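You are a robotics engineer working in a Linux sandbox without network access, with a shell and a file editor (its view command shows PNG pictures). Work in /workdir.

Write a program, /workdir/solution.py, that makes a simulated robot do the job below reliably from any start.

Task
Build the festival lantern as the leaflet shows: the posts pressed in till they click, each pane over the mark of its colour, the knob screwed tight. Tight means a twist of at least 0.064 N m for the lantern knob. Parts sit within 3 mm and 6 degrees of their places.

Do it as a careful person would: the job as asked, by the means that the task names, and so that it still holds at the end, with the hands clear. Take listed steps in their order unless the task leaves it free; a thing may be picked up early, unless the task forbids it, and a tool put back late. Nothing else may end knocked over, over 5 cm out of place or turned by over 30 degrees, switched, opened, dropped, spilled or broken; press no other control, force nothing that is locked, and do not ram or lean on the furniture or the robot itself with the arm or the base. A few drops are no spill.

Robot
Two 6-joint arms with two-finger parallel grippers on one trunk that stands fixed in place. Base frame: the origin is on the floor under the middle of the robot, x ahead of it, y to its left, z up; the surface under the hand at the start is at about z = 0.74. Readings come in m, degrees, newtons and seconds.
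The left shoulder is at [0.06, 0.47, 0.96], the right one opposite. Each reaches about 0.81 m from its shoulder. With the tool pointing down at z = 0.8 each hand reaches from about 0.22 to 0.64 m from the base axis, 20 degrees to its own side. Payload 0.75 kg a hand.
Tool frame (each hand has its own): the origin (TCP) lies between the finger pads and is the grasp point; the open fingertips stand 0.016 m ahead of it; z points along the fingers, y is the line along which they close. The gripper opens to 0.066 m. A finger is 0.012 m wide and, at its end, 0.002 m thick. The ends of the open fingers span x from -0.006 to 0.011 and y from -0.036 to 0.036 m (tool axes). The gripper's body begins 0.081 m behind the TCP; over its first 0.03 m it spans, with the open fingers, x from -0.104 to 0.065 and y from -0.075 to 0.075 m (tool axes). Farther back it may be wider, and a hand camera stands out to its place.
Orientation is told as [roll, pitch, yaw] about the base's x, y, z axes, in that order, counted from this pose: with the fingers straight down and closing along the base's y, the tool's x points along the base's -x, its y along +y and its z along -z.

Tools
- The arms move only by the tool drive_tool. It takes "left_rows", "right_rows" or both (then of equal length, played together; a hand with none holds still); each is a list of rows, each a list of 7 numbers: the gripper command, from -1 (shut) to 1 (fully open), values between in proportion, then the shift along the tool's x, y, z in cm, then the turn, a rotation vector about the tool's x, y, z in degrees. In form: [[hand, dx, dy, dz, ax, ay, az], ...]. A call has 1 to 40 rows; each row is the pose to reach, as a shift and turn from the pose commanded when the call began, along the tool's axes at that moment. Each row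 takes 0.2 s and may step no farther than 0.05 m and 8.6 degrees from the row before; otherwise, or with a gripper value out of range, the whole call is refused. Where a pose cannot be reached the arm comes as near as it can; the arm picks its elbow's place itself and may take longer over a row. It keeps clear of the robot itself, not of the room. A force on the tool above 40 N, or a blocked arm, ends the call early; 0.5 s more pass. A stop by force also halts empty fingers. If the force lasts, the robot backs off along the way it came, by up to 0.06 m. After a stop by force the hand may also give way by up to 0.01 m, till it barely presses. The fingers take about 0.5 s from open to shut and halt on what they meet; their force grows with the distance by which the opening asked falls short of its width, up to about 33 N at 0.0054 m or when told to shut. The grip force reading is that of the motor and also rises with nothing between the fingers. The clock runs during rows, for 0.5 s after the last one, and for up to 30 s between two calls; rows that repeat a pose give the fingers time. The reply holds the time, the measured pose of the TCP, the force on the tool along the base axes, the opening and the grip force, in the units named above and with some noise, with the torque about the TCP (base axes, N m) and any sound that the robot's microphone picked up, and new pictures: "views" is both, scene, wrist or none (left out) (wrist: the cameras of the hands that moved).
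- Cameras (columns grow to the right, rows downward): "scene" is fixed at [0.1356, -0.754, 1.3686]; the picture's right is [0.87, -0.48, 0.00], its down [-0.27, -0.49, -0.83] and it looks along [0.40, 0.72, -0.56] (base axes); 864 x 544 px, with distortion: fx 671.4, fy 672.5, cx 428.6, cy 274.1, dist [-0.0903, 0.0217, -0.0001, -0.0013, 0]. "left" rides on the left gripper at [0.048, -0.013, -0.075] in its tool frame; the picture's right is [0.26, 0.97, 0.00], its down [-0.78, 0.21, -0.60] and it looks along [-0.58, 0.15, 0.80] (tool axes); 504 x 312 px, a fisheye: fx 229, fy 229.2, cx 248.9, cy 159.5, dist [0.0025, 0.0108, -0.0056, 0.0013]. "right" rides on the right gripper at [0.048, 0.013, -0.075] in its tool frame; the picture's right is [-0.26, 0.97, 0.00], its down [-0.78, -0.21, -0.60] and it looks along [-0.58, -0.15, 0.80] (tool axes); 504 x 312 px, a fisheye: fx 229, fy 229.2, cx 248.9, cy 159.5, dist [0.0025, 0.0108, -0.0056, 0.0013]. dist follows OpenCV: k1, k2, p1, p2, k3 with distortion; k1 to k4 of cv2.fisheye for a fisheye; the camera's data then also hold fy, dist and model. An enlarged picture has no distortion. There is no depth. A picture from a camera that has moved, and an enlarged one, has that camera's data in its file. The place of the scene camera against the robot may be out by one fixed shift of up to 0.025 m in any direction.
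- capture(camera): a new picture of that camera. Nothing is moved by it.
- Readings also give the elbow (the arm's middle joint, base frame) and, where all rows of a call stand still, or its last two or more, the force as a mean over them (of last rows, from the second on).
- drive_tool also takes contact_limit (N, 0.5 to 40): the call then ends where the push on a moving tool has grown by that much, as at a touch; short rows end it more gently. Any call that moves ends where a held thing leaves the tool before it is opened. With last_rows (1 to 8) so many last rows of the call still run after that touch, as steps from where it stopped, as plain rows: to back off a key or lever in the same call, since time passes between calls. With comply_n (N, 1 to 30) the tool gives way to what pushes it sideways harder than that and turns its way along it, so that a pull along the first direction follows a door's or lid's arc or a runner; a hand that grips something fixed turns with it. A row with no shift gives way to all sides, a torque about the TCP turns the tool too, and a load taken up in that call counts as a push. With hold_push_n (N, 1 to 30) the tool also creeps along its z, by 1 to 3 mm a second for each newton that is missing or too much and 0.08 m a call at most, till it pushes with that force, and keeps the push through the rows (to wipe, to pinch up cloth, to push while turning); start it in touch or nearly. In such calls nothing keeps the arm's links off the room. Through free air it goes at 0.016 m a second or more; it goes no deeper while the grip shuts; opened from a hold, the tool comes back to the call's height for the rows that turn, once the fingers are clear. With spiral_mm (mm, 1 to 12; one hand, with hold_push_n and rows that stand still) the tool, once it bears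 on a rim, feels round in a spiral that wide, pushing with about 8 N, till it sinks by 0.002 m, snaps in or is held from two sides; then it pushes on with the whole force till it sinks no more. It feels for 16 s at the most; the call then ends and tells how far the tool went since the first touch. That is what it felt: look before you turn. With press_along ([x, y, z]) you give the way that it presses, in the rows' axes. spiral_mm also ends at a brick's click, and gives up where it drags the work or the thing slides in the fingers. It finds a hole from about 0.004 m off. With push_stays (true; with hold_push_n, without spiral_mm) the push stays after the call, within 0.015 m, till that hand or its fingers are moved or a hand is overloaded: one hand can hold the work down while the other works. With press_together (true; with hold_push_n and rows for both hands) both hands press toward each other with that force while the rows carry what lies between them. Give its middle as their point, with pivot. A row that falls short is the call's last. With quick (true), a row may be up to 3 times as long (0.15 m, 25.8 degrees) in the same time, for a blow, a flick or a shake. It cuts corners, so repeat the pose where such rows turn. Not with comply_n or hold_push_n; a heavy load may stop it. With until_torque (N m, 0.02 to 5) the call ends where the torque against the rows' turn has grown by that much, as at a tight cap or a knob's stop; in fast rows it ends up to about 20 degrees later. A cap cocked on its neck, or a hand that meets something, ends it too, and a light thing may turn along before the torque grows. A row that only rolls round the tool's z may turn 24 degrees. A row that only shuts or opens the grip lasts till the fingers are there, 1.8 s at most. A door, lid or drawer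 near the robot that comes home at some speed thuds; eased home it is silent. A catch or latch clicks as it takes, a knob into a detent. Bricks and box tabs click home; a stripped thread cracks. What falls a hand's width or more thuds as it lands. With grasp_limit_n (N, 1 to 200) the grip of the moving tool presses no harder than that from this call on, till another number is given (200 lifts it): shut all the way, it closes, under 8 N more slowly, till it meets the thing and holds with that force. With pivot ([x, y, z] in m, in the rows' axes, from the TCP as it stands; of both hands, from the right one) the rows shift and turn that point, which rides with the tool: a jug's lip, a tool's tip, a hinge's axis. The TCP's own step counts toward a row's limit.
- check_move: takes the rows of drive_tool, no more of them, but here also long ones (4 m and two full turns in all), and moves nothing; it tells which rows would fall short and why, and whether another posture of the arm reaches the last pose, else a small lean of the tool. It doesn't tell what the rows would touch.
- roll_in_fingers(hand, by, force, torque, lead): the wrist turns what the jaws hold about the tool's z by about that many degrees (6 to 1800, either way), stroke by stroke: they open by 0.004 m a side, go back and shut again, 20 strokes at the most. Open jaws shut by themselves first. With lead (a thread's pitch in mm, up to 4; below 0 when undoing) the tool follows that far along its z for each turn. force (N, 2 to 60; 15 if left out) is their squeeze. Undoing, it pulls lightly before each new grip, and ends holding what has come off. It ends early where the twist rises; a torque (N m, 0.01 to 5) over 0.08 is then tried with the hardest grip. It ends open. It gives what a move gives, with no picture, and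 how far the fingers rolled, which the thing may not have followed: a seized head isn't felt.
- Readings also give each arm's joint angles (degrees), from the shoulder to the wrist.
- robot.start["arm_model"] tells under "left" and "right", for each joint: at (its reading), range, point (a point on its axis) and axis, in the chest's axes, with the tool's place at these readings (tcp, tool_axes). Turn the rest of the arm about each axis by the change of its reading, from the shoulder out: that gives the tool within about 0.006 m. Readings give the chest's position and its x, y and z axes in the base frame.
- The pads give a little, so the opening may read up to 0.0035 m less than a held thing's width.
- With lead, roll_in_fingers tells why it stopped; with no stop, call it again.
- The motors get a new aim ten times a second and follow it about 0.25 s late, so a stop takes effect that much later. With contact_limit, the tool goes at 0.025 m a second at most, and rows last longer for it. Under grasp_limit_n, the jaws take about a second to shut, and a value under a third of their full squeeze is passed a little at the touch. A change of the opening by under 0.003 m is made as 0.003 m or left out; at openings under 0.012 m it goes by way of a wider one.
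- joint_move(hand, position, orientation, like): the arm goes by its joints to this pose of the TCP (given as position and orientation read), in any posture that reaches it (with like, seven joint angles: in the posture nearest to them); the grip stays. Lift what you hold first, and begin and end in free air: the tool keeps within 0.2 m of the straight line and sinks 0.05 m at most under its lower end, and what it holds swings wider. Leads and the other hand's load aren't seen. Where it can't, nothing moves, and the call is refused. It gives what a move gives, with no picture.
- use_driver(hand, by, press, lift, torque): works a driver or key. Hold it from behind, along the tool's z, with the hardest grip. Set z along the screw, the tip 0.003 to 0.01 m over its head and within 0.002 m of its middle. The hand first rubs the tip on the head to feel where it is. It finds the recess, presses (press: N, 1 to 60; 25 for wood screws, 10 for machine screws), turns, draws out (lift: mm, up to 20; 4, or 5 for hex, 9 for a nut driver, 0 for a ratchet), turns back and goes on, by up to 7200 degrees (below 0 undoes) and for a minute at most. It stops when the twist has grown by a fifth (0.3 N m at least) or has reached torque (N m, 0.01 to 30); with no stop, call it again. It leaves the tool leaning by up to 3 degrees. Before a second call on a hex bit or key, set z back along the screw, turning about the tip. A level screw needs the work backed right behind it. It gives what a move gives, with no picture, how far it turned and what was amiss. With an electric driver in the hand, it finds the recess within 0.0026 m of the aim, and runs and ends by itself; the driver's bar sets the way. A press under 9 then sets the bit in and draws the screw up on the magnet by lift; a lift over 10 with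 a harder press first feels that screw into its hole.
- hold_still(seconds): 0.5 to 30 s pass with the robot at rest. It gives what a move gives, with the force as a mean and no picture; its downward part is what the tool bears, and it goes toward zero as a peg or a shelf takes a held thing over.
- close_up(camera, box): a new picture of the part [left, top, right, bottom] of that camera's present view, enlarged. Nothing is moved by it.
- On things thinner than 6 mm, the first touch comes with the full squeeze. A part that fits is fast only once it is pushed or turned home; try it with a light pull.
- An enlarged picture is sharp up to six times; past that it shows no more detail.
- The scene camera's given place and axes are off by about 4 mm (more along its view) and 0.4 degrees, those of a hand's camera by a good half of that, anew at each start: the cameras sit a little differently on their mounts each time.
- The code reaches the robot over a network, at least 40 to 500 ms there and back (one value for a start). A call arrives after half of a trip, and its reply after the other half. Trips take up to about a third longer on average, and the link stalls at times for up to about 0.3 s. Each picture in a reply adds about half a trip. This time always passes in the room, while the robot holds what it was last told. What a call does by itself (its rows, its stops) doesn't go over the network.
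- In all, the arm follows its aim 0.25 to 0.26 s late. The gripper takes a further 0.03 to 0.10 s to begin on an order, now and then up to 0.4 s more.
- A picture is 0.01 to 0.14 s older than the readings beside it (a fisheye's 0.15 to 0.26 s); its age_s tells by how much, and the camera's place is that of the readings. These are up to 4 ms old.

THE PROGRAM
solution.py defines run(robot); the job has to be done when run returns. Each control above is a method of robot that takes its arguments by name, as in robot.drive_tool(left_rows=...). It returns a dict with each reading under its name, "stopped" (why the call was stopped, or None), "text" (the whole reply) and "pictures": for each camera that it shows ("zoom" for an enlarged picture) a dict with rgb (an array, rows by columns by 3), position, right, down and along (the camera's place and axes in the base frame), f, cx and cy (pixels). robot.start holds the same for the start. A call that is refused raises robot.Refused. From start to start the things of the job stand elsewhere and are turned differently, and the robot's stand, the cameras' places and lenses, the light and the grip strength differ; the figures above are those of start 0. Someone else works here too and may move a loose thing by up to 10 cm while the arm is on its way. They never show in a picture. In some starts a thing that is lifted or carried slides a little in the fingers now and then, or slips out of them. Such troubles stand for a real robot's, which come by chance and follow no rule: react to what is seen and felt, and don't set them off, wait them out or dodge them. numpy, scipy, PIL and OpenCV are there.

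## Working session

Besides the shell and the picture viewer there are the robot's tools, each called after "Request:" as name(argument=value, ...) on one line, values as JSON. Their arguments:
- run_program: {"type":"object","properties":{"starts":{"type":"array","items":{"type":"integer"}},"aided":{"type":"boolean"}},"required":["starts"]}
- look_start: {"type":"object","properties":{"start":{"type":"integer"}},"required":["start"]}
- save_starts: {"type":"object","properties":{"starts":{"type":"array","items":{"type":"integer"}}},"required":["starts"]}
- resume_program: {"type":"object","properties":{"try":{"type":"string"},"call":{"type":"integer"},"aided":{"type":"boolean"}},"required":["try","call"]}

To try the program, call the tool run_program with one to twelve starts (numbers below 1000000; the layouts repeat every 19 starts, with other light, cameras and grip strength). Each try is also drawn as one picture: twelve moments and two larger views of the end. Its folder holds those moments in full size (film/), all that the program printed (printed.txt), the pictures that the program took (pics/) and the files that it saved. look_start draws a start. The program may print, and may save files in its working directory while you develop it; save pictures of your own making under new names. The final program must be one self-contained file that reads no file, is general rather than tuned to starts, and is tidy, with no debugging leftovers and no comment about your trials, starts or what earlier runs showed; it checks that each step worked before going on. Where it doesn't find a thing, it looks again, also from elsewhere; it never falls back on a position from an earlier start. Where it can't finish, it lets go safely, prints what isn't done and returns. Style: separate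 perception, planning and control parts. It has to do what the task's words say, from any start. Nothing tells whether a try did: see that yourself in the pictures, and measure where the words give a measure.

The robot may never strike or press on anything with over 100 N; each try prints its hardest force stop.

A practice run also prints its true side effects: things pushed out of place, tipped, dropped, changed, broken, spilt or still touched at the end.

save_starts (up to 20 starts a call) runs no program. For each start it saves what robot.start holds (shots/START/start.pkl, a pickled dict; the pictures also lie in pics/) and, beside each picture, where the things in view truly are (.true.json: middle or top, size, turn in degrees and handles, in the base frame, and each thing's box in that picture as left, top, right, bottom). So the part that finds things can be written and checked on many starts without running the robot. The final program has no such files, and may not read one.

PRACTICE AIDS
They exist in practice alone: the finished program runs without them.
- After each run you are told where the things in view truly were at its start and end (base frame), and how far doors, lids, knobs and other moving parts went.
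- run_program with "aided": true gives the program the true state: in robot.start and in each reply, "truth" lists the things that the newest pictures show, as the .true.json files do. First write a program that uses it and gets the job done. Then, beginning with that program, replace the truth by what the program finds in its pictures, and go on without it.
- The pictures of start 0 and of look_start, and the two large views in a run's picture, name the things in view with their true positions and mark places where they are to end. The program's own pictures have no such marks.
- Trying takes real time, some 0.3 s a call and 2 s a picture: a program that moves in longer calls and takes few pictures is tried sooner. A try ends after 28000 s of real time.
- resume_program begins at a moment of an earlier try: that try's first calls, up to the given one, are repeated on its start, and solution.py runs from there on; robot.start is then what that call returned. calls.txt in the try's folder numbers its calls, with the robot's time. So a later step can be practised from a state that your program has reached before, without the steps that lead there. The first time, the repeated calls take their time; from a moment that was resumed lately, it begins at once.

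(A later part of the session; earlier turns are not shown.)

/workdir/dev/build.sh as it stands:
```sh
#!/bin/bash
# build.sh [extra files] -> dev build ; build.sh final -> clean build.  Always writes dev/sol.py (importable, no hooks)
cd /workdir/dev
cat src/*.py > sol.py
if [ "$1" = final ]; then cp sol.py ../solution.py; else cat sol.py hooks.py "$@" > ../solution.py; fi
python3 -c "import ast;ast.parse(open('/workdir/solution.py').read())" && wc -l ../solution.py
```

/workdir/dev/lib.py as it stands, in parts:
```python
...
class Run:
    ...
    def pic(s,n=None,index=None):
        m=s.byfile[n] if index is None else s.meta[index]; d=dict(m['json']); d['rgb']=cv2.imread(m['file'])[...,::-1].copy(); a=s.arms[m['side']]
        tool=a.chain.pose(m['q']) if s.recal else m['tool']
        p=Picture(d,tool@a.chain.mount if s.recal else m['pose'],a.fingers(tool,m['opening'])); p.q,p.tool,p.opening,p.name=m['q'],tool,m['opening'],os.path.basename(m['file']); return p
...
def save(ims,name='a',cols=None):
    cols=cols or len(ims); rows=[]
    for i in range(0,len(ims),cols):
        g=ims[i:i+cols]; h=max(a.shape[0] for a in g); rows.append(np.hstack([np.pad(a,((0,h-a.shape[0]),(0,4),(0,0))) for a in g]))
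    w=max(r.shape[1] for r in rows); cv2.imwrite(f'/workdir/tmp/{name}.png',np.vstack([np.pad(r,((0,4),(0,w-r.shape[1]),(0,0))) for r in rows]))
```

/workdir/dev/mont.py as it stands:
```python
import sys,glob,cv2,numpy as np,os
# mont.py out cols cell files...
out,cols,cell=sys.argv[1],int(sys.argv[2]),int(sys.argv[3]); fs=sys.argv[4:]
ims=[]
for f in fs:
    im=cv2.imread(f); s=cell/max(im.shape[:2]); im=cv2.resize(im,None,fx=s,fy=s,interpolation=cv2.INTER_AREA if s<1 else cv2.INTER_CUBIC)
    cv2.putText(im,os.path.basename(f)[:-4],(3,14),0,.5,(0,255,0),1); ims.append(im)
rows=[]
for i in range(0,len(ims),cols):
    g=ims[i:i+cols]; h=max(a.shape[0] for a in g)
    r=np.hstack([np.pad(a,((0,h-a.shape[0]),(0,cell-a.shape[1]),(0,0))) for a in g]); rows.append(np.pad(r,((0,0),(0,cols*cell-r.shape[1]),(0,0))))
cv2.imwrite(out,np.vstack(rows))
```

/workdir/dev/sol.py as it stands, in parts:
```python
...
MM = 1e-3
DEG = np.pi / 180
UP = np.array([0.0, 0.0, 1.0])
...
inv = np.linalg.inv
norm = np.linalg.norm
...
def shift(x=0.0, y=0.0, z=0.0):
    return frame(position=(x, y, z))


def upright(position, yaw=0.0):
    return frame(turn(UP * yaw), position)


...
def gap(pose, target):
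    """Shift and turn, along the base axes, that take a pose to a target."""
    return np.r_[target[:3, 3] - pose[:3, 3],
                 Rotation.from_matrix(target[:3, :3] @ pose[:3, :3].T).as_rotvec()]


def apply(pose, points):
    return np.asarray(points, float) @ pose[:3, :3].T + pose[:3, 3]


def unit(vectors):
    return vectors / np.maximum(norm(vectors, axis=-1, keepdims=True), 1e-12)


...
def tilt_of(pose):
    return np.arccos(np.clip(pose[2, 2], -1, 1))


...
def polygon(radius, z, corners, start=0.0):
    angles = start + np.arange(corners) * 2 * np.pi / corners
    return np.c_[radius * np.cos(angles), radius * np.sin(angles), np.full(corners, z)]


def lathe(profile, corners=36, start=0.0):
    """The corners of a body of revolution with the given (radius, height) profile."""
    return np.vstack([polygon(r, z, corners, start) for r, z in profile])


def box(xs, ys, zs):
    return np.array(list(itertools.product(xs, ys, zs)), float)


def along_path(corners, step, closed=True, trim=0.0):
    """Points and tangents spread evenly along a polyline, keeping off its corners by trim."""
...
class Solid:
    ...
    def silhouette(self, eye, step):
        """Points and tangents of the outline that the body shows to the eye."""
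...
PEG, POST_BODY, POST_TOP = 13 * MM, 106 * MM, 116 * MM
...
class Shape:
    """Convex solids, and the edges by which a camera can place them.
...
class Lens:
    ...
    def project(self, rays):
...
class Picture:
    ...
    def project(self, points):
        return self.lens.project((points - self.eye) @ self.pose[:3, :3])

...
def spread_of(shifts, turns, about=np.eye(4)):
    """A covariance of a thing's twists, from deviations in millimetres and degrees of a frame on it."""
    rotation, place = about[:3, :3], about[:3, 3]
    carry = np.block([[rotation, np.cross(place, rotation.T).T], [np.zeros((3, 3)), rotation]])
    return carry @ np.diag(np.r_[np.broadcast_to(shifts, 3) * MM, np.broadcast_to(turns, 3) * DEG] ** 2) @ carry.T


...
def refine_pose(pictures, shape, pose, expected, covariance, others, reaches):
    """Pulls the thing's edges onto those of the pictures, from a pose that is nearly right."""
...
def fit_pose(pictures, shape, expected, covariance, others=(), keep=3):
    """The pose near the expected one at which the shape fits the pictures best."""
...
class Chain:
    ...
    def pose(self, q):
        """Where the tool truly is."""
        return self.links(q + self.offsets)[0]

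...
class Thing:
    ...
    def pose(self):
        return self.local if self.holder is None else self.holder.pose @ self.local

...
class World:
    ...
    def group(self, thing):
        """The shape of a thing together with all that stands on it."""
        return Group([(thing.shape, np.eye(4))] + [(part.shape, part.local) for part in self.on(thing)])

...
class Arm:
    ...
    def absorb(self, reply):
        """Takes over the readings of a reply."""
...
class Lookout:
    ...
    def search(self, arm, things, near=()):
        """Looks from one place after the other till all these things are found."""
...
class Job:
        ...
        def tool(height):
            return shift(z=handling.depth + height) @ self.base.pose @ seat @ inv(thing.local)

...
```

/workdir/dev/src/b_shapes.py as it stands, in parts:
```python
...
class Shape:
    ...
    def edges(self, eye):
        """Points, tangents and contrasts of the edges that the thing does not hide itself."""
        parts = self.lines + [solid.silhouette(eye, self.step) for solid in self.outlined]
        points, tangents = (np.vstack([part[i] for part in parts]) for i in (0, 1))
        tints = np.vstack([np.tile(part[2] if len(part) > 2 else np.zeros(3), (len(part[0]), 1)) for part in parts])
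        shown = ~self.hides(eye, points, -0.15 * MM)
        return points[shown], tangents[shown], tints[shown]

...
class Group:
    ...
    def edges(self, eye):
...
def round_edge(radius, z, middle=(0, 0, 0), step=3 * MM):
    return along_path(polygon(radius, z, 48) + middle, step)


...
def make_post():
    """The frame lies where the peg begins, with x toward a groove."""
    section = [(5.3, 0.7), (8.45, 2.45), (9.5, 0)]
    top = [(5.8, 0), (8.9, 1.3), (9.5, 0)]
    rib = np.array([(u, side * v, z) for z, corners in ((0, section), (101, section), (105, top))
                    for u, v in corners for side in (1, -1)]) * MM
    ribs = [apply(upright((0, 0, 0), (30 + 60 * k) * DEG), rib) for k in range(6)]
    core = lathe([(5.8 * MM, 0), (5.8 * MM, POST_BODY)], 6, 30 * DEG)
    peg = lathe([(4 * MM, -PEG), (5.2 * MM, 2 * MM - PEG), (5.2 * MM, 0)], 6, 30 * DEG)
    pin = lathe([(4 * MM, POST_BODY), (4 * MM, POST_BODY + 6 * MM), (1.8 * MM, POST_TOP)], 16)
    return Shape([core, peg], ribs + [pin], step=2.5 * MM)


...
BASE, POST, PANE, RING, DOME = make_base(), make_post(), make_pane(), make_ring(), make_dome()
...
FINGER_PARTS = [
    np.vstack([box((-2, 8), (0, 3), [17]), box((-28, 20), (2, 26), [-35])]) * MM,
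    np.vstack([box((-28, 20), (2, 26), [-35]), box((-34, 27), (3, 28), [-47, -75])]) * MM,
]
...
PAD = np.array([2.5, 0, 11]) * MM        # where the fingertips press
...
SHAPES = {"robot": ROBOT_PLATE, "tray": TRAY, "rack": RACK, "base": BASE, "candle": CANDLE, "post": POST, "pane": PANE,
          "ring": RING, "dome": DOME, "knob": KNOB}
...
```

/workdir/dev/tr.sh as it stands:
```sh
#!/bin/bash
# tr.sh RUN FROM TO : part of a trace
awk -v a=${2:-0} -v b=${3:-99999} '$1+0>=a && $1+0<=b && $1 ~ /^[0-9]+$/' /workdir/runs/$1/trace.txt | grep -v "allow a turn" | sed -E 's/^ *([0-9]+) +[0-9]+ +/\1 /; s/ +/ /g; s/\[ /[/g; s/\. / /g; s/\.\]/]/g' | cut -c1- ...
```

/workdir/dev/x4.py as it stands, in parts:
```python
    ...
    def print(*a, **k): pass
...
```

View /workdir/tmp/a.png

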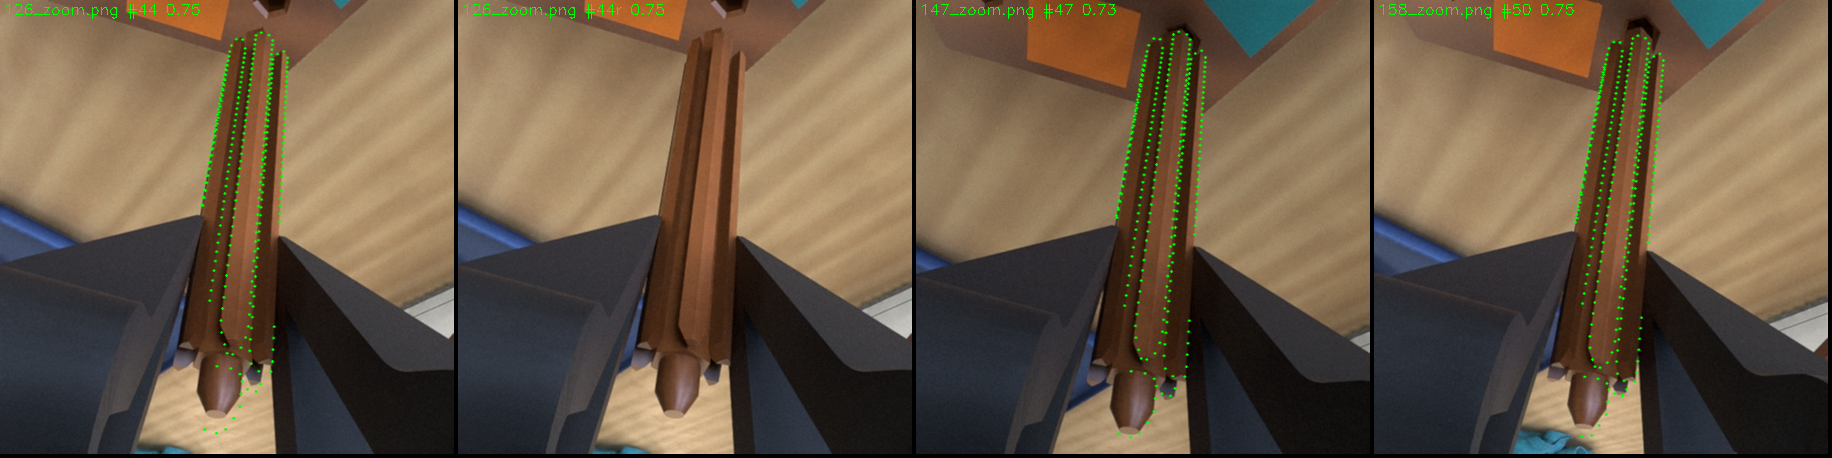

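```bash
cd /workdir/dev && cat > m14.py <<'E'
from lib import *
import re
def truth_near(rep,k,mid):
    ts=[t for t in rep['truth'] if k in t['name']]
    return min(ts,key=lambda t:norm(np.array(t['centre'])-mid)) if ts else None
for run in sorted(glob.glob('/workdir/runs/%s_start*'%sys.argv[1])):
    r=Run(run); T=open(run+'/trace.txt').read().split('\n')
    fits=[]; 
    for i,l in enumerate(T):
        m=re.search(r'fit#(\d+)',l)
        if m: fits.append(int(m.group(1)))
        if '> lower left post' in l:
            fb,fp=r.fits[fits[-2]],r.fits[fits[-1]]
            if fb['members'][0][0]!='base': fb=r.fits[fits[-3]]
            rep=r.log[fp['call']][2]; mid=apply(fp['pose'],(0,0,.0515))
            tp=truth_near(rep,'post',mid); tb=truth_near(r.log[fb['call']][2],'base',fb['pose'][:3,3])
            eb=(fb['pose'][:3,3]-np.array(tb['centre'])-UP*.011)*1e3; ep=(mid-np.array(tp['centre']))*1e3
            rest=' '.join(T[i:i+7]); h=re.search(r'height ([-\d.]+)',rest); s=re.search(r'settle miss ([\d.]+) calls (\d+)',rest); k=re.search(r'sink (\[.*?\])',rest)
            rad=unit((mid-r.arms['left'].chain.shoulder)*[1,1,0]); tan=np.cross(UP,rad); d=ep-eb
            print(run[-3:],fits[-1],'base',eb.round(1),'tl %.1f'%(tilt_of(fb['pose'])/DEG),'rel rad %.1f tan %.1f z %.1f'%(d@rad,d@tan,d[2]),'sh %.2f'%fp['share'],'settle',s and s.groups(),'sink',k and k.group(1),'h',h and h.group(1))
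E
python3 m14.py 019
```

```text
100 52 base [-0.  -2.8  0.1] tl 0.7 rel rad -1.0 tan -0.6 z 0.6 sh 0.82 settle ('0.46', '1') sink [-0.8  1.3 -1.5] h 1.1
101 48 base [-1.  -3.3  1. ] tl 0.2 rel rad -1.3 tan -1.6 z 0.6 sh 0.80 settle ('0.65', '5') sink [-1.1  0.6 -1.7] h 2.5
102 50 base [7.6 2.  0.4] tl 0.7 rel rad -1.3 tan -0.0 z 4.6 sh 0.73 settle ('0.33', '5') sink [ 1.6 -1.7  8.1] h 17.4
102 53 base [7.4 2.3 0.8] tl 0.9 rel rad -1.5 tan 0.1 z 3.0 sh 0.74 settle ('0.27', '1') sink [-1.6  2.7 -3.6] h 2.5
102 59 base [7.7 1.8 0.6] tl 0.2 rel rad -1.7 tan 0.5 z 3.4 sh 0.73 settle ('0.39', '2') sink [-0.3 -0.4  0. ] h 3.1
102 62 base [7.6 1.7 0.6] tl 0.2 rel rad -0.4 tan 0.3 z -16.5 sh 0.59 settle ('0.19', '1') sink [-0.7  1.8 -1.3] h 0.7
103 45 base [-4.  -0.2 -0.6] tl 0.4 rel rad -0.7 tan -0.3 z 3.8 sh 0.81 settle ('0.20', '1') sink [-0.2  1.7 -2. ] h 3.8
103 51 base [-4.1 -0.5 -1.2] tl 0.1 rel rad -0.9 tan -0.4 z 3.7 sh 0.82 settle ('0.40', '1') sink [-0.4  1.4 -1.3] h 3.9
103 57 base [-4.   1.4 -0.5] tl 0.1 rel rad 0.6 tan -0.9 z 2.1 sh 0.89 settle ('0.59', '1') sink [-0.4  1.7 -0.6] h 2.6
103 63 base [-3.7 -0.3 -0.6] tl 0.1 rel rad -1.3 tan -0.4 z 4.2 sh 0.87 settle ('0.74', '3') sink [-0.6  1.   0.9] h 4.1
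103 69 base [-3.7  1.  -0.9] tl 0.1 rel rad -0.3 tan -0.7 z 4.6 sh 0.88 settle ('0.38', '1') sink [-0.7  1.4 -1.2] h 4.2
103 72 base [-3.5  0.6 -0.3] tl 0.1 rel rad -0.2 tan -1.0 z -4.4 sh 0.78 settle ('0.62', '2') sink [ 0.4 -1.4  1.4] h -0.3
103 75 base [-3.5  0.8 -0.2] tl 0.1 rel rad 0.3 tan -1.0 z 1.4 sh 0.86 settle ('0.60', '4') sink [0.1 1.1 1.1] h 0.9
104 44 base [ 3.9  2.4 -0.2] tl 0.8 rel rad -2.8 tan -0.8 z 3.9 sh 0.75 settle ('1.47', '10') sink [ 1.3 -3.4  6.9] h 16.1
104 47 base [ 4.2  2.6 -0.1] tl 0.9 rel rad -2.2 tan -0.9 z 1.3 sh 0.73 settle ('0.23', '1') sink [ 1.8 -1.5  4.6] h 14.3
104 50 base [1.6 1.8 0. ] tl 1.1 rel rad -2.5 tan 1.9 z 2.3 sh 0.75 settle ('0.50', '5') sink [ 0.9 -1.5  5.4] h 15.4
105 49 base [-6.7  0.2  0.6] tl 0.7 rel rad -0.6 tan -1.1 z 2.8 sh 0.81 settle ('0.33', '4') sink [-1.   2.5 -1.2] h 3.0
105 55 base [-7.4 -0.   0.7] tl 0.2 rel rad -1.3 tan 0.1 z 2.2 sh 0.78 settle ('0.22', '2') sink [ 0.1  1.2 -1.2] h 2.9
105 61 base [-7.1 -1.   0.6] tl 0.2 rel rad -1.8 tan 0.4 z 8.9 sh 0.76 settle ('0.78', '4') sink [-0.3 -0.1  0.9] h 8.4
105 64 base [-6.7 -0.9  0.4] tl 0.3 rel rad -1.2 tan 0.7 z 3.0 sh 0.82 settle ('0.63', '9') sink [ 2.3 -2.1  6.2] h 13.6
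105 67 base [-6.8 -0.9  0.7] tl 0.3 rel rad -1.2 tan 0.0 z 2.3 sh 0.78 settle ('0.38', '2') sink [0.3 0.9 0. ] h 2.5
106 48 base [ 0.8 -0.1 -1.6] tl 0.6 rel rad -1.3 tan 0.0 z 3.9 sh 0.76 settle ('0.87', '6') sink [-0.4 -0.2 -1.6] h 3.9
107 56 base [ 2.8  1.9 -0.2] tl 0.6 rel rad -1.9 tan -0.3 z 3.6 sh 0.81 settle ('0.16', '3') sink [-1.   1.7 -2.8] h 4.2
107 62 base [2.6 1.5 0.2] tl 0.1 rel rad -1.5 tan -0.3 z 1.2 sh 0.77 settle ('0.67', '5') sink [ 1.1 -2.8  3.9] h 13.4
107 65 base [2.8 1.6 0.2] tl 0.1 rel rad -1.8 tan -0.6 z 4.3 sh 0.81 settle ('0.69', '2') sink [ 0.3  0.5 -0.2] h 3.9
107 71 base [ 2.3  1.2 -0. ] tl 0.2 rel rad -0.4 tan -0.6 z 1.4 sh 0.80 settle ('0.49', '4') sink [0.2 0.7 0.2] h 2.4
107 77 base [ 1.5  1.9 -0.1] tl 0.2 rel rad -0.9 tan -0.4 z 2.9 sh 0.85 settle ('0.38', '6') sink [-0.2 -0.4 -0.3] h 2.6
107 83 base [ 2.1  1.4 -0.1] tl 0.2 rel rad 0.0 tan -0.7 z 1.2 sh 0.76 settle ('0.33', '4') sink [-0.8  0.4  0.8] h 0.9
107 86 base [ 2.   1.1 -0.1] tl 0.2 rel rad -0.9 tan -1.0 z 0.7 sh 0.74 settle ('0.12', '2') sink [-0.4  0.5  0.1] h 0.9
107 89 base [ 1.9  1.  -0.1] tl 0.2 rel rad 0.1 tan -0.7 z -3.0 sh 0.70 settle ('0.61', '4') sink [-1.   1.8 -1.9] h -1.7
108 46 base [ 2.8 -3.5 -0.5] tl 0.2 rel rad -1.5 tan -0.3 z 4.0 sh 0.77 settle ('0.19', '1') sink [-0.2 -0.  -1.5] h 4.4
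108 52 base [ 2.4 -2.6 -0.6] tl 0.5 rel rad -1.6 tan -1.1 z 2.5 sh 0.76 settle ('0.15', '1') sink [-0.7  0.8 -1.7] h 2.6
108 58 base [ 2.3 -3.4 -0.6] tl 0.1 rel rad -1.2 tan -0.2 z 2.9 sh 0.90 settle ('0.28', '2') sink [ 0.7 -0.2  0.8] h 3.3
108 64 base [ 2.8 -3.  -1.2] tl 0.2 rel rad -1.3 tan -1.2 z 3.8 sh 0.90 settle ('0.29', '8') sink [-1.7  0.8 -2.1] h 3.8
108 70 base [ 1.6 -3.2 -0.3] tl 0.2 rel rad -1.8 tan 0.0 z 2.6 sh 0.89 settle ('0.65', '2') sink [0.2 0.6 3.3] h 2.9
108 73 base [ 1.6 -3.6 -0.4] tl 0.1 rel rad -0.9 tan -0.1 z 0.4 sh 0.83 settle ('0.31', '4') sink [ 0.2 -0.2  2.8] h 2.2
108 76 base [ 1.8 -3.3 -0.2] tl 0.2 rel rad -1.1 tan 0.2 z 1.2 sh 0.86 settle ('0.30', '3') sink [ 0. -0.  1.] h 1.4
109 50 base [ 9.3 -1.5 -0.2] tl 0.2 rel rad -1.9 tan 0.4 z 2.4 sh 0.82 settle ('0.77', '6') sink [-0.5  0.1 -1.1] h 2.5
110 44 base [ 1.4  0.5 -0.4] tl 0.5 rel rad -1.6 tan -0.8 z 2.8 sh 0.83 settle ('0.69', '3') sink [ 0.7 -0.1  0. ] h 2.8
110 50 base [ 1.1 -0.2  0.5] tl 0.3 rel rad -1.1 tan -0.8 z 2.2 sh 0.82 settle ('0.30', '1') sink [-1.1  1.5 -1. ] h 1.8
110 56 base [ 1.3  0.5 -0.7] tl 0.2 rel rad -0.7 tan -0.3 z 2.5 sh 0.87 settle ('0.54', '2') sink [-0.5  1.1  0.1] h 2.3
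110 62 base [ 0.6 -0.3  0.1] tl 0.2 rel rad -1.3 tan 0.1 z 2.2 sh 0.89 settle ('0.39', '1') sink [-1.5  1.4 -1.5] h 2.2
110 68 base [ 0.7 -0.2 -0.2] tl 0.2 rel rad -1.1 tan 0.9 z 3.8 sh 0.87 settle ('0.49', '3') sink [-0.3  0.4  0.5] h 3.8
110 74 base [ 0.7 -0.6  0.2] tl 0.3 rel rad -1.5 tan 0.2 z 2.0 sh 0.88 settle ('0.63', '2') sink [-0.6  1.3  0.2] h 2.2
111 49 base [ 0.4  1.2 -0.1] tl 0.4 rel rad -1.9 tan -0.4 z 4.0 sh 0.87 settle ('0.25', '5') sink [-0.7  0.9 -0.8] h 3.9
111 55 base [0.6 0.8 0.2] tl 0.2 rel rad -1.8 tan -0.5 z 2.8 sh 0.84 settle ('0.19', '3') sink [ 0.2  0.2 -1.7] h 3.1
111 61 base [ 0.3  0.6 -0.2] tl 0.2 rel rad -1.8 tan -0.1 z 2.8 sh 0.85 settle ('0.23', '2') sink [-0.4  0.4  0.4] h 3.5
111 67 base [0.  0.6 0.1] tl 0.0 rel rad -1.0 tan -0.2 z 2.4 sh 0.88 settle ('0.57', '2') sink [-0.6  1.1 -2.4] h 3.0
111 73 base [0.2 1.  0.1] tl 0.1 rel rad -1.0 tan -0.9 z 2.2 sh 0.86 settle ('0.55', '1') sink [0.1 0.6 1.3] h 3.0
```

```bash
cd /workdir/dev && cat > m15.py <<'E'
from lib import *
ims=[]
for run,n in (('019_start104',44),('019_start110',56),('019_start103',69)):
    r=Run(run); f=r.fits[n]; p=r.pic(index=f['index'][0])
    im=cv2.resize((p.rgb*1.5).clip(0,255)[...,::-1].astype('u1'),None,fx=1.25,fy=1.25,interpolation=cv2.INTER_CUBIC)
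    for sh,T in p.blockers:
        for s in sh.solids:
            pts=apply(T,s.silhouette(apply(inv(T),p.eye),1*MM)[0])
            for u in p.project(pts): cv2.circle(im,tuple(int(round(v)) for v in ((u+.5)*1.25-.5)*8),6,(0,255,0),-1,cv2.LINE_AA,3)
    ims.append(im)
save(ims)
E
python3 m15.py
```

```text
(no output)
```

View /workdir/tmp/a.png

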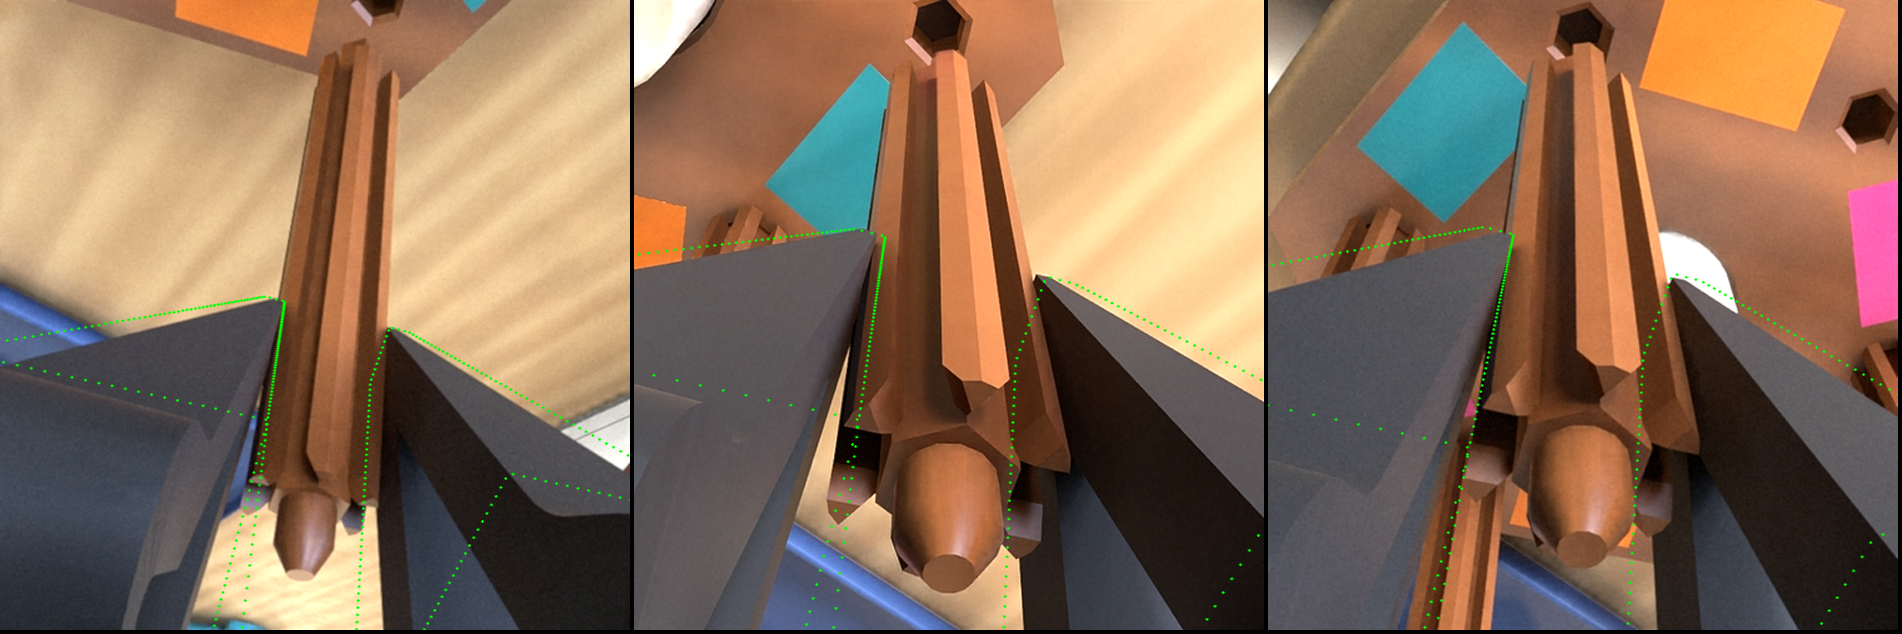

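```bash
cd /workdir/dev && python3 - <<'E'
import re
s=open('src/b_shapes.py').read()
s=s.replace("box((-28, 20), (2, 26), [-35])]) * MM,\n    np.vstack([box((-28, 20), (2, 26), [-35]), box((-34, 27), (3, 28), [-47, -75])])","box((-28, 20), (4.5, 26), [-35])]) * MM,\n    np.vstack([box((-28, 20), (4.5, 26), [-35]), box((-34, 27), (6, 28), [-47, -75])])")
open('src/b_shapes.py','w').write(s)
E
./build.sh && cat > m15.py <<'E'
from lib import *
ims=[]
for run,n,dz in (('019_start104',44,-3.5),('019_start110',56,-2.5),('019_start103',69,-3.5)):
    r=Run(run); f=r.fits[n]; p=r.pic(index=f['index'][0]); S=2.2
    T=f['pose'].copy(); d=unit(T[:3,3]-p.eye); T[:3,3]+=d*dz*MM/d[2]
    pad=inv(T)@p.tool@shift(*PAD)
    g=fit_pose([p],POST,T,spread_of((1.5,.7,.3),(1,2,2),pad)); T=g.pose; print(g.share,gap(f['pose'],T)*1e3)
    im=cv2.resize((p.rgb*1.5).clip(0,255)[...,::-1].astype('u1'),None,fx=S,fy=S,interpolation=cv2.INTER_CUBIC)
    def dots(pts,c):
        for u in p.project(pts): cv2.circle(im,tuple(int(round(v)) for v in ((u+.5)*S-.5)*8),6,c,-1,cv2.LINE_AA,3)
    for sh,F in p.blockers:
        for s in sh.solids: dots(apply(F,s.silhouette(apply(inv(F),p.eye),1*MM)[0]),(255,255,0))
    POST.step=.3*MM; dots(apply(T,POST.edges(apply(inv(T),p.eye))[0]),(0,255,0)); POST.step=2.5*MM
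    dots(apply(T,np.vstack([round_edge(1.8*MM,.116,step=.3*MM)[0],along_path(polygon(5.8*MM,.106,6,30*DEG),.3*MM)[0]])),(0,255,255))
    ims.append(im[:,int(130*S):int(400*S)])
save(ims)
E
python3 m15.py
```

```text
2048 ../solution.py
0.694308698948108 [-0.66  0.99 -3.73 25.76 17.18  3.74]
0.7952452482886403 [-0.7   0.72 -2.45 15.65 16.96 10.1 ]
0.7944525733829512 [ 0.08 -0.03 -3.43  4.9   4.76 19.  ]
```

View /workdir/tmp/a.png

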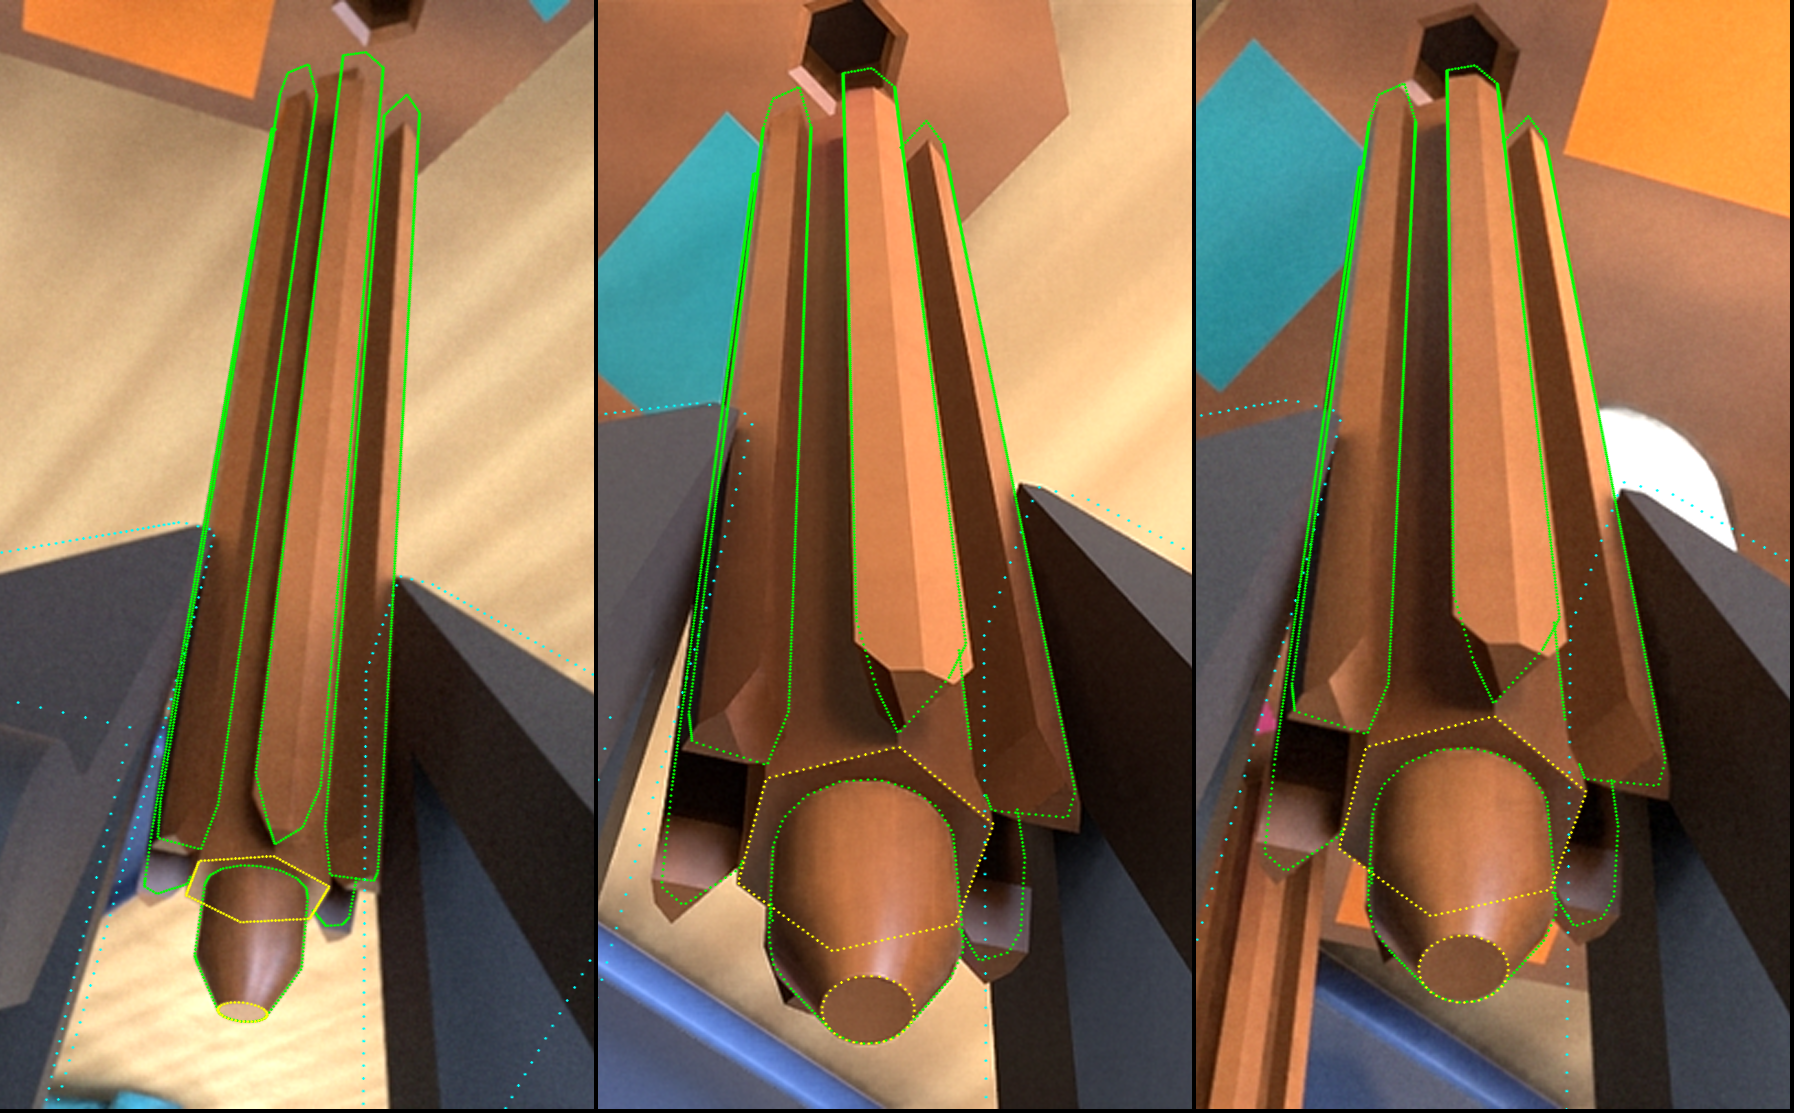

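```bash
cd /workdir && W=150 dev/tr.sh 019_start106 110 200 | tail -32; ls runs/019_start106/pics | tail -14
```

```text
110 go [369 -50.2 885.7] [59 50 46 0 73 -2]
111 fit#47 base pic 111 share 0.88 n 211 [0.2 -0.2 -0.2 -0.6 0.3 -0.1] at [317.8 -15.1 760.4]
112 fit#48 post pic 112 share 0.76 n 115 [-0.2 0.3 0.5 0 -0.1 -0.3] at [368.1 -49.9 795.8]
113 creep 3 miss [-1.5 -0.1 -4.1 0.5 0.4 -0.1] F [0.3 -0.5 1.3] op 16.6
114 creep 1 miss [-1.1 0.1 -1.5 0.4 0.4 -0.2] F [2.1 -3.6 -0.4] op 16.6
114 > lower left post
114 > enter left post
120 settle miss 0.87 calls 6 wl -0.20 q [58 50 48 2 70 -3]
121 sink [-0.4 -0.2 -1.6] F [0.5 -0.4 1.1]
122 creep 5 miss [0.5 -2.8 4.9 -0.7 -0.6 -0.1] F [-1.9 5.3 6.4] op 16.6
122 height 3.9
125 ! drive_tool stopped in row 2 (left hand): the held thing left the tool; the commanded pose is now the measured one {}
125 RAISE Upset stopped in row 2 (left hand): the held thing left the tool; the commanded pose is now the measured one
125 > take_stock
126 creep 4 miss [-0.4 0.5 -2 0.3 0.3 -0 ] F [0.6 -1.4 -2.2] op 0.0
128 go [272.7 73.1 944.8] [62 13 94 0 62 2]
129 fit#49 base pic 129 share 0.09 n 32 [1.2 -1.3 0.4 -0 -0 -3.2] at [319 -16.4 760.8]
130 fit#50 base pic 130 share 0.78 n 227 [2 -2.6 -1.8 0.1 0.1 2.3] at [359 -56.6 760.2]
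131 go [321.1 28.7 975.7] [59 33 59 0 88 2]
133 go [286.9 -23.4 976.3] [65 42 43 0 95 58]
135 go [320.9 17.4 962.8] [60 35 55 0 90 2]
137 go [286.9 -32.4 975.7] [66 45 38 0 98 58]
139 go [322 10.1 961.8] [60 37 52 0 92 2]
141 go [311.9 234.5 969.7] [43 -1 108 0 73 2]
143 go [290.2 177.4 974 ] [52 5 101 0 74 61]
144 RAISE Trouble the post is lost
144 Traceback (most recent call last):
163_left.json
163_left.png
165_left.json
165_left.png
167_left.json
167_left.png
169_left.json
169_left.png
171_left.json
171_left.png
174_left.json
174_left.png
176_left.json
176_left.png
```

```bash
cd /workdir/dev && cat > m16.py <<'E'
from lib import *
r=Run(sys.argv[1]); a=r.arms[sys.argv[4] if len(sys.argv)>4 else 'left']; s=a.side
for c in range(int(sys.argv[2]),int(sys.argv[3])+1):
    n,k,rep=r.log[c]
    if s+'_position' not in rep: print(c,n); continue
    a.absorb(rep); T=a.pose
    print(c,n[:5],'t %.1f'%rep['t'],(T[:3,3]*1e3).round(1),(a.q/DEG).round(2),'F',rep[s+'_force'],'op',rep[s+'_gripper_width'],rep.get('heard'),len(k.get(s+'_rows',[])))
E
python3 m16.py 019_start106 119 126; cd ..; python3 dev/mont.py tmp/a.png 3 620 runs/019_start106/pics/{163,165,167,169,171,174}_left.png
```

```text
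119 drive t 244.3 [371.6 -49.5 862.4] [58.49 50.46 48.3   1.28 70.23 -2.46] F [0.3, -2.9, -0.2] op 0.0166 None 3
120 drive t 245.9 [371.7 -49.1 862.5] [58.38 50.49 48.21  1.51 70.41 -2.74] F [-1.0, -0.2, -2.2] op 0.0166 None 3
121 drive t 248.1 [371.8 -48.4 857.6] [58.32 50.78 48.54  1.59 70.01 -2.62] F [0.5, -0.4, 1.1] op 0.0166 None 7
122 drive t 250.2 [372.3 -51.9 853.2] [58.64 51.34 48.43  1.01 68.91 -2.62] F [-1.9, 5.3, 6.4] op 0.0166 None 6
123 drive t 252.0 [372.9 -52.7 853. ] [58.63 51.6  47.98  1.01 69.03 -2.62] F [-2.9, 5.2, 15.3] op 0.0166 None 5
124 drive t 253.7 [373.  -52.7 852.8] [58.62 51.38 48.45  1.02 68.55 -2.64] F [-0.4, 1.5, 20.1] op 0.0166 None 5
125 drive t 255.4 [365.5 -41.3 817.9] [58.7  53.7  50.29  0.89 68.63 -2.93] F [-1.3, 2.2, 0.2] op 0.0 None 5
126 drive t 257.3 [365.2 -40.8 845.9] [58.69 52.16 47.77  0.94 73.11 -2.91] F [0.6, -1.4, -2.2] op 0.0 None 5
```

View /workdir/tmp/a.png

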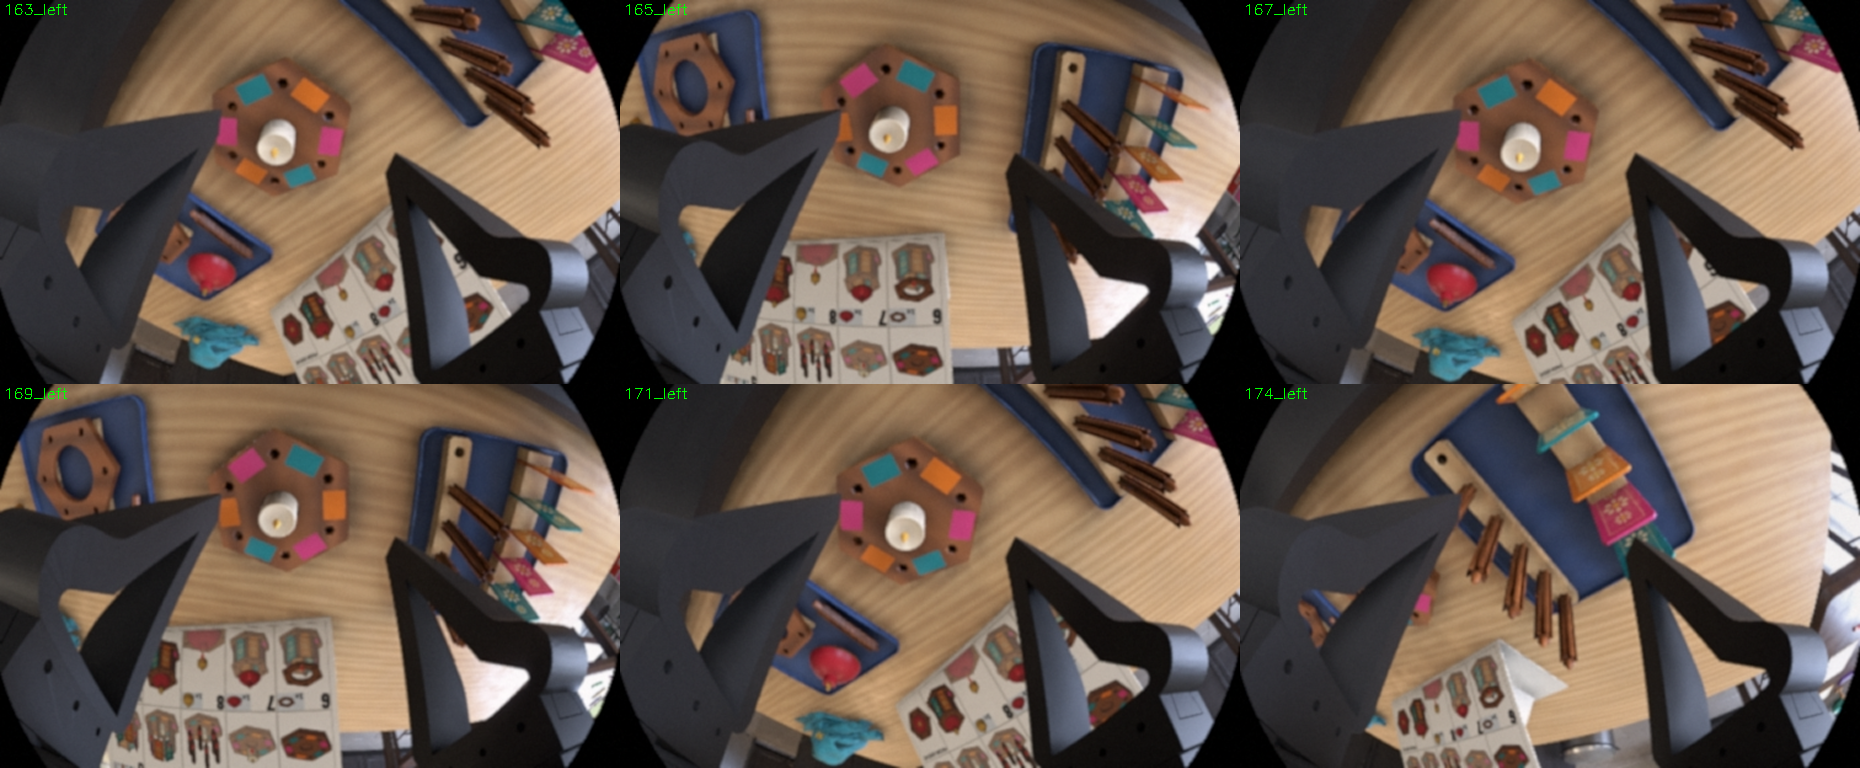

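```bash
cd /workdir/dev && cat > m17.py <<'E'
from lib import *
import re
def mk(z0=0,R=9.5,u=8.45,v=2.45,zt=105,zf=101,ut=8.9,vt=1.3,ui=5.3,vi=.7):
    section = [(ui, vi), (u, v), (R, 0)]
    top = [(5.8, 0), (ut, vt), (R, 0)]
    rib = np.array([(a, side * b, z) for z, corners in ((z0, section), (zf, section), (zt, top)) for a, b in corners for side in (1, -1)]) * MM
    ribs = [apply(upright((0, 0, 0), (30 + 60 * k) * DEG), rib) for k in range(6)]
    core = lathe([(5.8 * MM, 0), (5.8 * MM, POST_BODY)], 6, 30 * DEG)
    peg = lathe([(4 * MM, -PEG), (5.2 * MM, 2 * MM - PEG), (5.2 * MM, 0)], 6, 30 * DEG)
    pin = lathe([(4 * MM, POST_BODY), (4 * MM, POST_BODY + 6 * MM), (1.8 * MM, POST_TOP)], 16)
    return Shape([core, peg], ribs + [pin], [round_edge(1.8*MM,POST_TOP,step=.6*MM)], step=1 * MM)
cases=[]
for run,ns in (('104',(44,47)),('110',(44,50,56,62)),('103',(45,57,69)),('108',(46,58,64)),('111',(49,55,61)),('107',(56,71))):
    r=Run('019_start'+run)
    for n in ns:
        f=r.fits[n]; p=r.pic(index=f['index'][0]); rep=r.log[f['call']][2]; mid=apply(f['pose'],(0,0,.0515))
        t=min([t for t in rep['truth'] if 'post' in t['name']],key=lambda t:norm(np.array(t['centre'])-mid))
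        T=f['pose'].copy(); dz=t['centre'][2]-mid[2]; d=unit(T[:3,3]-p.eye); T[:3,3]+=d*dz/d[2]
        cases.append([p,T,inv(T)@p.tool@shift(*PAD),T[2,3]])
def ev(par,upd=False,wide=False):
    S=mk(**par); out=[];dz=[]
    for c in cases:
        p,T,pad,z=c; cov=spread_of((1.5,.7,1),(1,2,2),pad)
        g=fit_pose([p],S,T,cov) if wide else refine_pose([p],S,T,T,cov,(),(.8*MM,.5*MM))
        out.append(g.share); dz.append(g.pose[2,3]-z)
        if upd: c[1]=g.pose
    return np.mean(out),np.mean(dz)*1e3,np.std(dz)*1e3
par=dict(z0=5,R=9.5,u=8.45,v=2.45,zt=106,zf=102,ut=8.9,vt=1.3)
best=ev(par,True,True); best=ev(par,True); print(best)
for rnd in range(3):
    for k,st in dict(z0=1,R=.1,u=.1,v=.08,zt=.3,zf=.7,ut=.2,vt=.2).items():
        for sg in (1,-1):
            while 1:
                q=dict(par); q[k]+=sg*st; e=ev(q)
                if e[0]>best[0]+2e-4: par,best=q,e
                else: break
    best=ev(par,True); print({k:round(v,2) for k,v in par.items()},best,flush=True)
E
time python3 m17.py
```

```text
(np.float64(0.8523624788523497), np.float64(0.36801291033524763), np.float64(0.3450174077349518))
{'z0': 4, 'R': 9.4, 'u': 8.45, 'v': 2.53, 'zt': 106, 'zf': 103.4, 'ut': 9.1, 'vt': 1.3} (np.float64(0.9002455452928017), np.float64(0.5924665666644839), np.float64(0.4000677140950793))
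{'z0': 4, 'R': 9.4, 'u': 8.45, 'v': 2.53, 'zt': 106, 'zf': 103.4, 'ut': 9.1, 'vt': 1.3} (np.float64(0.9007972904989585), np.float64(0.6177383504190059), np.float64(0.4179086215817913))
{'z0': 4, 'R': 9.4, 'u': 8.45, 'v': 2.53, 'zt': 106, 'zf': 103.4, 'ut': 9.1, 'vt': 1.3} (np.float64(0.9006349168571467), np.float64(0.6207130264671045), np.float64(0.4211587016717996))
real	0m52.222s
user	0m53.508s
sys	0m0.439s
```

```bash
cd /workdir/dev && python3 - <<'E'
s=open('src/b_shapes.py').read()
s=s.replace("""    section = [(5.3, 0.7), (8.45, 2.45), (9.5, 0)]
    top = [(5.8, 0), (8.9, 1.3), (9.5, 0)]
    rib = np.array([(u, side * v, z) for z, corners in ((0, section), (101, section), (105, top))""","""    section = [(5.3, 0.7), (8.45, 2.53), (9.4, 0)]
    top = [(5.8, 0), (9.1, 1.3), (9.4, 0)]
    rib = np.array([(u, side * v, z) for z, corners in ((4, section), (103.4, section), (106, top))""")
s=s.replace("return Shape([core, peg], ribs + [pin], step=2.5 * MM)","return Shape([core, peg], ribs + [pin], [round_edge(1.8 * MM, POST_TOP, step=0.5 * MM)], 1.5 * MM)")
open('src/b_shapes.py','w').write(s)
E
./build.sh && cat > m18.py <<'E'
from lib import *
rows=[]
for run in sorted(glob.glob('/workdir/runs/019_start*')):
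    r=Run(run)
    for n,f in enumerate(r.fits):
        if f['members'][0][0]!='post': continue
        p=r.pic(index=f['index'][0])
        if p.opening>.02: continue
        rep=r.log[f['call']][2]; mid=apply(f['pose'],(0,0,.0515))
        t=min([t for t in rep['truth'] if 'post' in t['name']],key=lambda t:norm(np.array(t['centre'])-mid))
        t0=time.time(); g=fit_pose([p],POST,f['expected'],f['cov'],[(SHAPES[k],T) for k,T in f['others'] if k]); dt=time.time()-t0
        z=lambda T:(apply(T,(0,0,.0515))[2]-t['centre'][2])*1e3
        rows.append((z(f['expected']),z(f['pose']),z(g.pose),g.share,dt))
        if abs(z(g.pose))>1.7 or g.share<.78: print(run[-3:],n,np.round(rows[-1],2))
rows=np.array(rows); print(len(rows),np.median(rows,0),np.percentile(rows,[10,90],axis=0))
E
time python3 m18.py
```

```text
2048 ../solution.py
102 48 [1.92 5.48 1.9  0.83 0.36]
102 53 [3.86 3.78 2.19 0.83 0.32]
102 60 [-17.1  -15.1  -15.12   0.69   0.37]
102 62 [-15.25 -15.85 -13.34   0.68   0.39]
102 63 [-29.9  -30.24 -29.61   0.46   0.42]
102 64 [-29.9  -29.06 -32.96   0.56   0.57]
103 45 [ 3.06  3.18 -2.4   0.8   0.27]
105 61 [6.06 9.49 2.12 0.88 0.48]
105 62 [9.15 4.64 2.31 0.85 0.44]
105 65 [0.97 3.55 1.89 0.86 0.37]
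105 67 [3.56 2.96 1.81 0.87 0.46]
107 84 [-11.36  -6.05  -8.18   0.72   0.57]
107 86 [-5.66  0.58 -3.34  0.73  0.69]
107 87 [-11.3   -8.9   -6.84   0.74   0.24]
107 89 [-8.67 -3.11 -2.91  0.77  0.42]
108 68 [2.3  2.84 2.06 0.93 0.32]
109 50 [4.63 2.24 2.33 0.79 0.31]
110 50 [5.38 2.74 1.81 0.86 0.33]
110 66 [-1.57  0.68 -2.06  0.92  0.34]
100 [1.42 2.3  0.77 0.89 0.39] [[-5.22 -3.18 -1.71  0.8   0.3 ]
 [ 3.92  4.05  1.66  0.93  0.63]]
real	0m49.185s
user	1m0.153s
sys	0m0.573s
```

```bash
cd /workdir && grep -n "rack\|read_col" runs/019_start111/trace.txt | head; grep "fit#.* post" runs/019_start111/trace.txt | awk 'NR%4==1' | cut -c1-130; for s in 100 101 109; do grep -B12 RAISE runs/019_start$s/trace.txt | grep "settle\|RAISE" | cut -c1-120; done; grep -n "set_dome" runs/019_start110/trace.txt
```

```text
37:  39    84   > recognise left rack
38:  39    84    fit#16 rack pic 39 share 0.58 n 773 [ 2.5  0.   1.6 -0.3  0.4  0.8] at [266.5 177.  741.6]
39:  40    84    fit#17 rack pic 40 share 0.62 n 795 [ 1.   0.3 -0.8  0.  -0.1  0.1] at [267.5 177.3 740.9]
41:  40    84  > read_colours left rack
 100   200     fit#46 post pic 100 share 0.78 n 109 [-1.   0.1 -0.   0.3 -0.3  0.1] at [266.6 177.5 759.9]
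 128   247     fit#52 post pic 128 share 0.78 n 112 [-0.8  0.1  1.   0.3  0.   0.5] at [312.5 173.4 760.7]
 153   289     fit#58 post pic 153 share 0.83 n 85 [-0.4 -0.3  1.   0.3 -0.1  0.1] at [358.8 169.  760.5]
 177   330     fit#64 post pic 177 share 0.85 n 88 [-0.4  0.1  1.   0.3 -0.2  0.3] at [404.6 165.2 760.4]
 200   372     fit#70 post pic 200 share 0.85 n 85 [-0.5  0.3  1.   0.3  0.   0.3] at [450.3 161.3 760.2]
 224   415     fit#76 post pic 224 share 0.23 n 21 [-0.5  0.1 -0.  -0.  -0.4  0.5] at [496.2 157.  759.1]
 110   211     settle miss 0.46 calls 1 wl -0.19 q [64. 56. 40. -0. 63. -7.]
 117   221   RAISE Trouble the left hand cannot reach on
 111   254     settle miss 0.65 calls 5 wl -0.23 q [70. 57. 37. -2. 68.  5.]
 117   265   RAISE Trouble the left hand cannot reach on
 114   217     settle miss 0.77 calls 6 wl -0.10 q [58. 53. 42.  2. 77. -5.]
 120   226   RAISE Trouble the left hand cannot reach on
589: 436   866 > set_dome
616: 452   895 > set_dome
```

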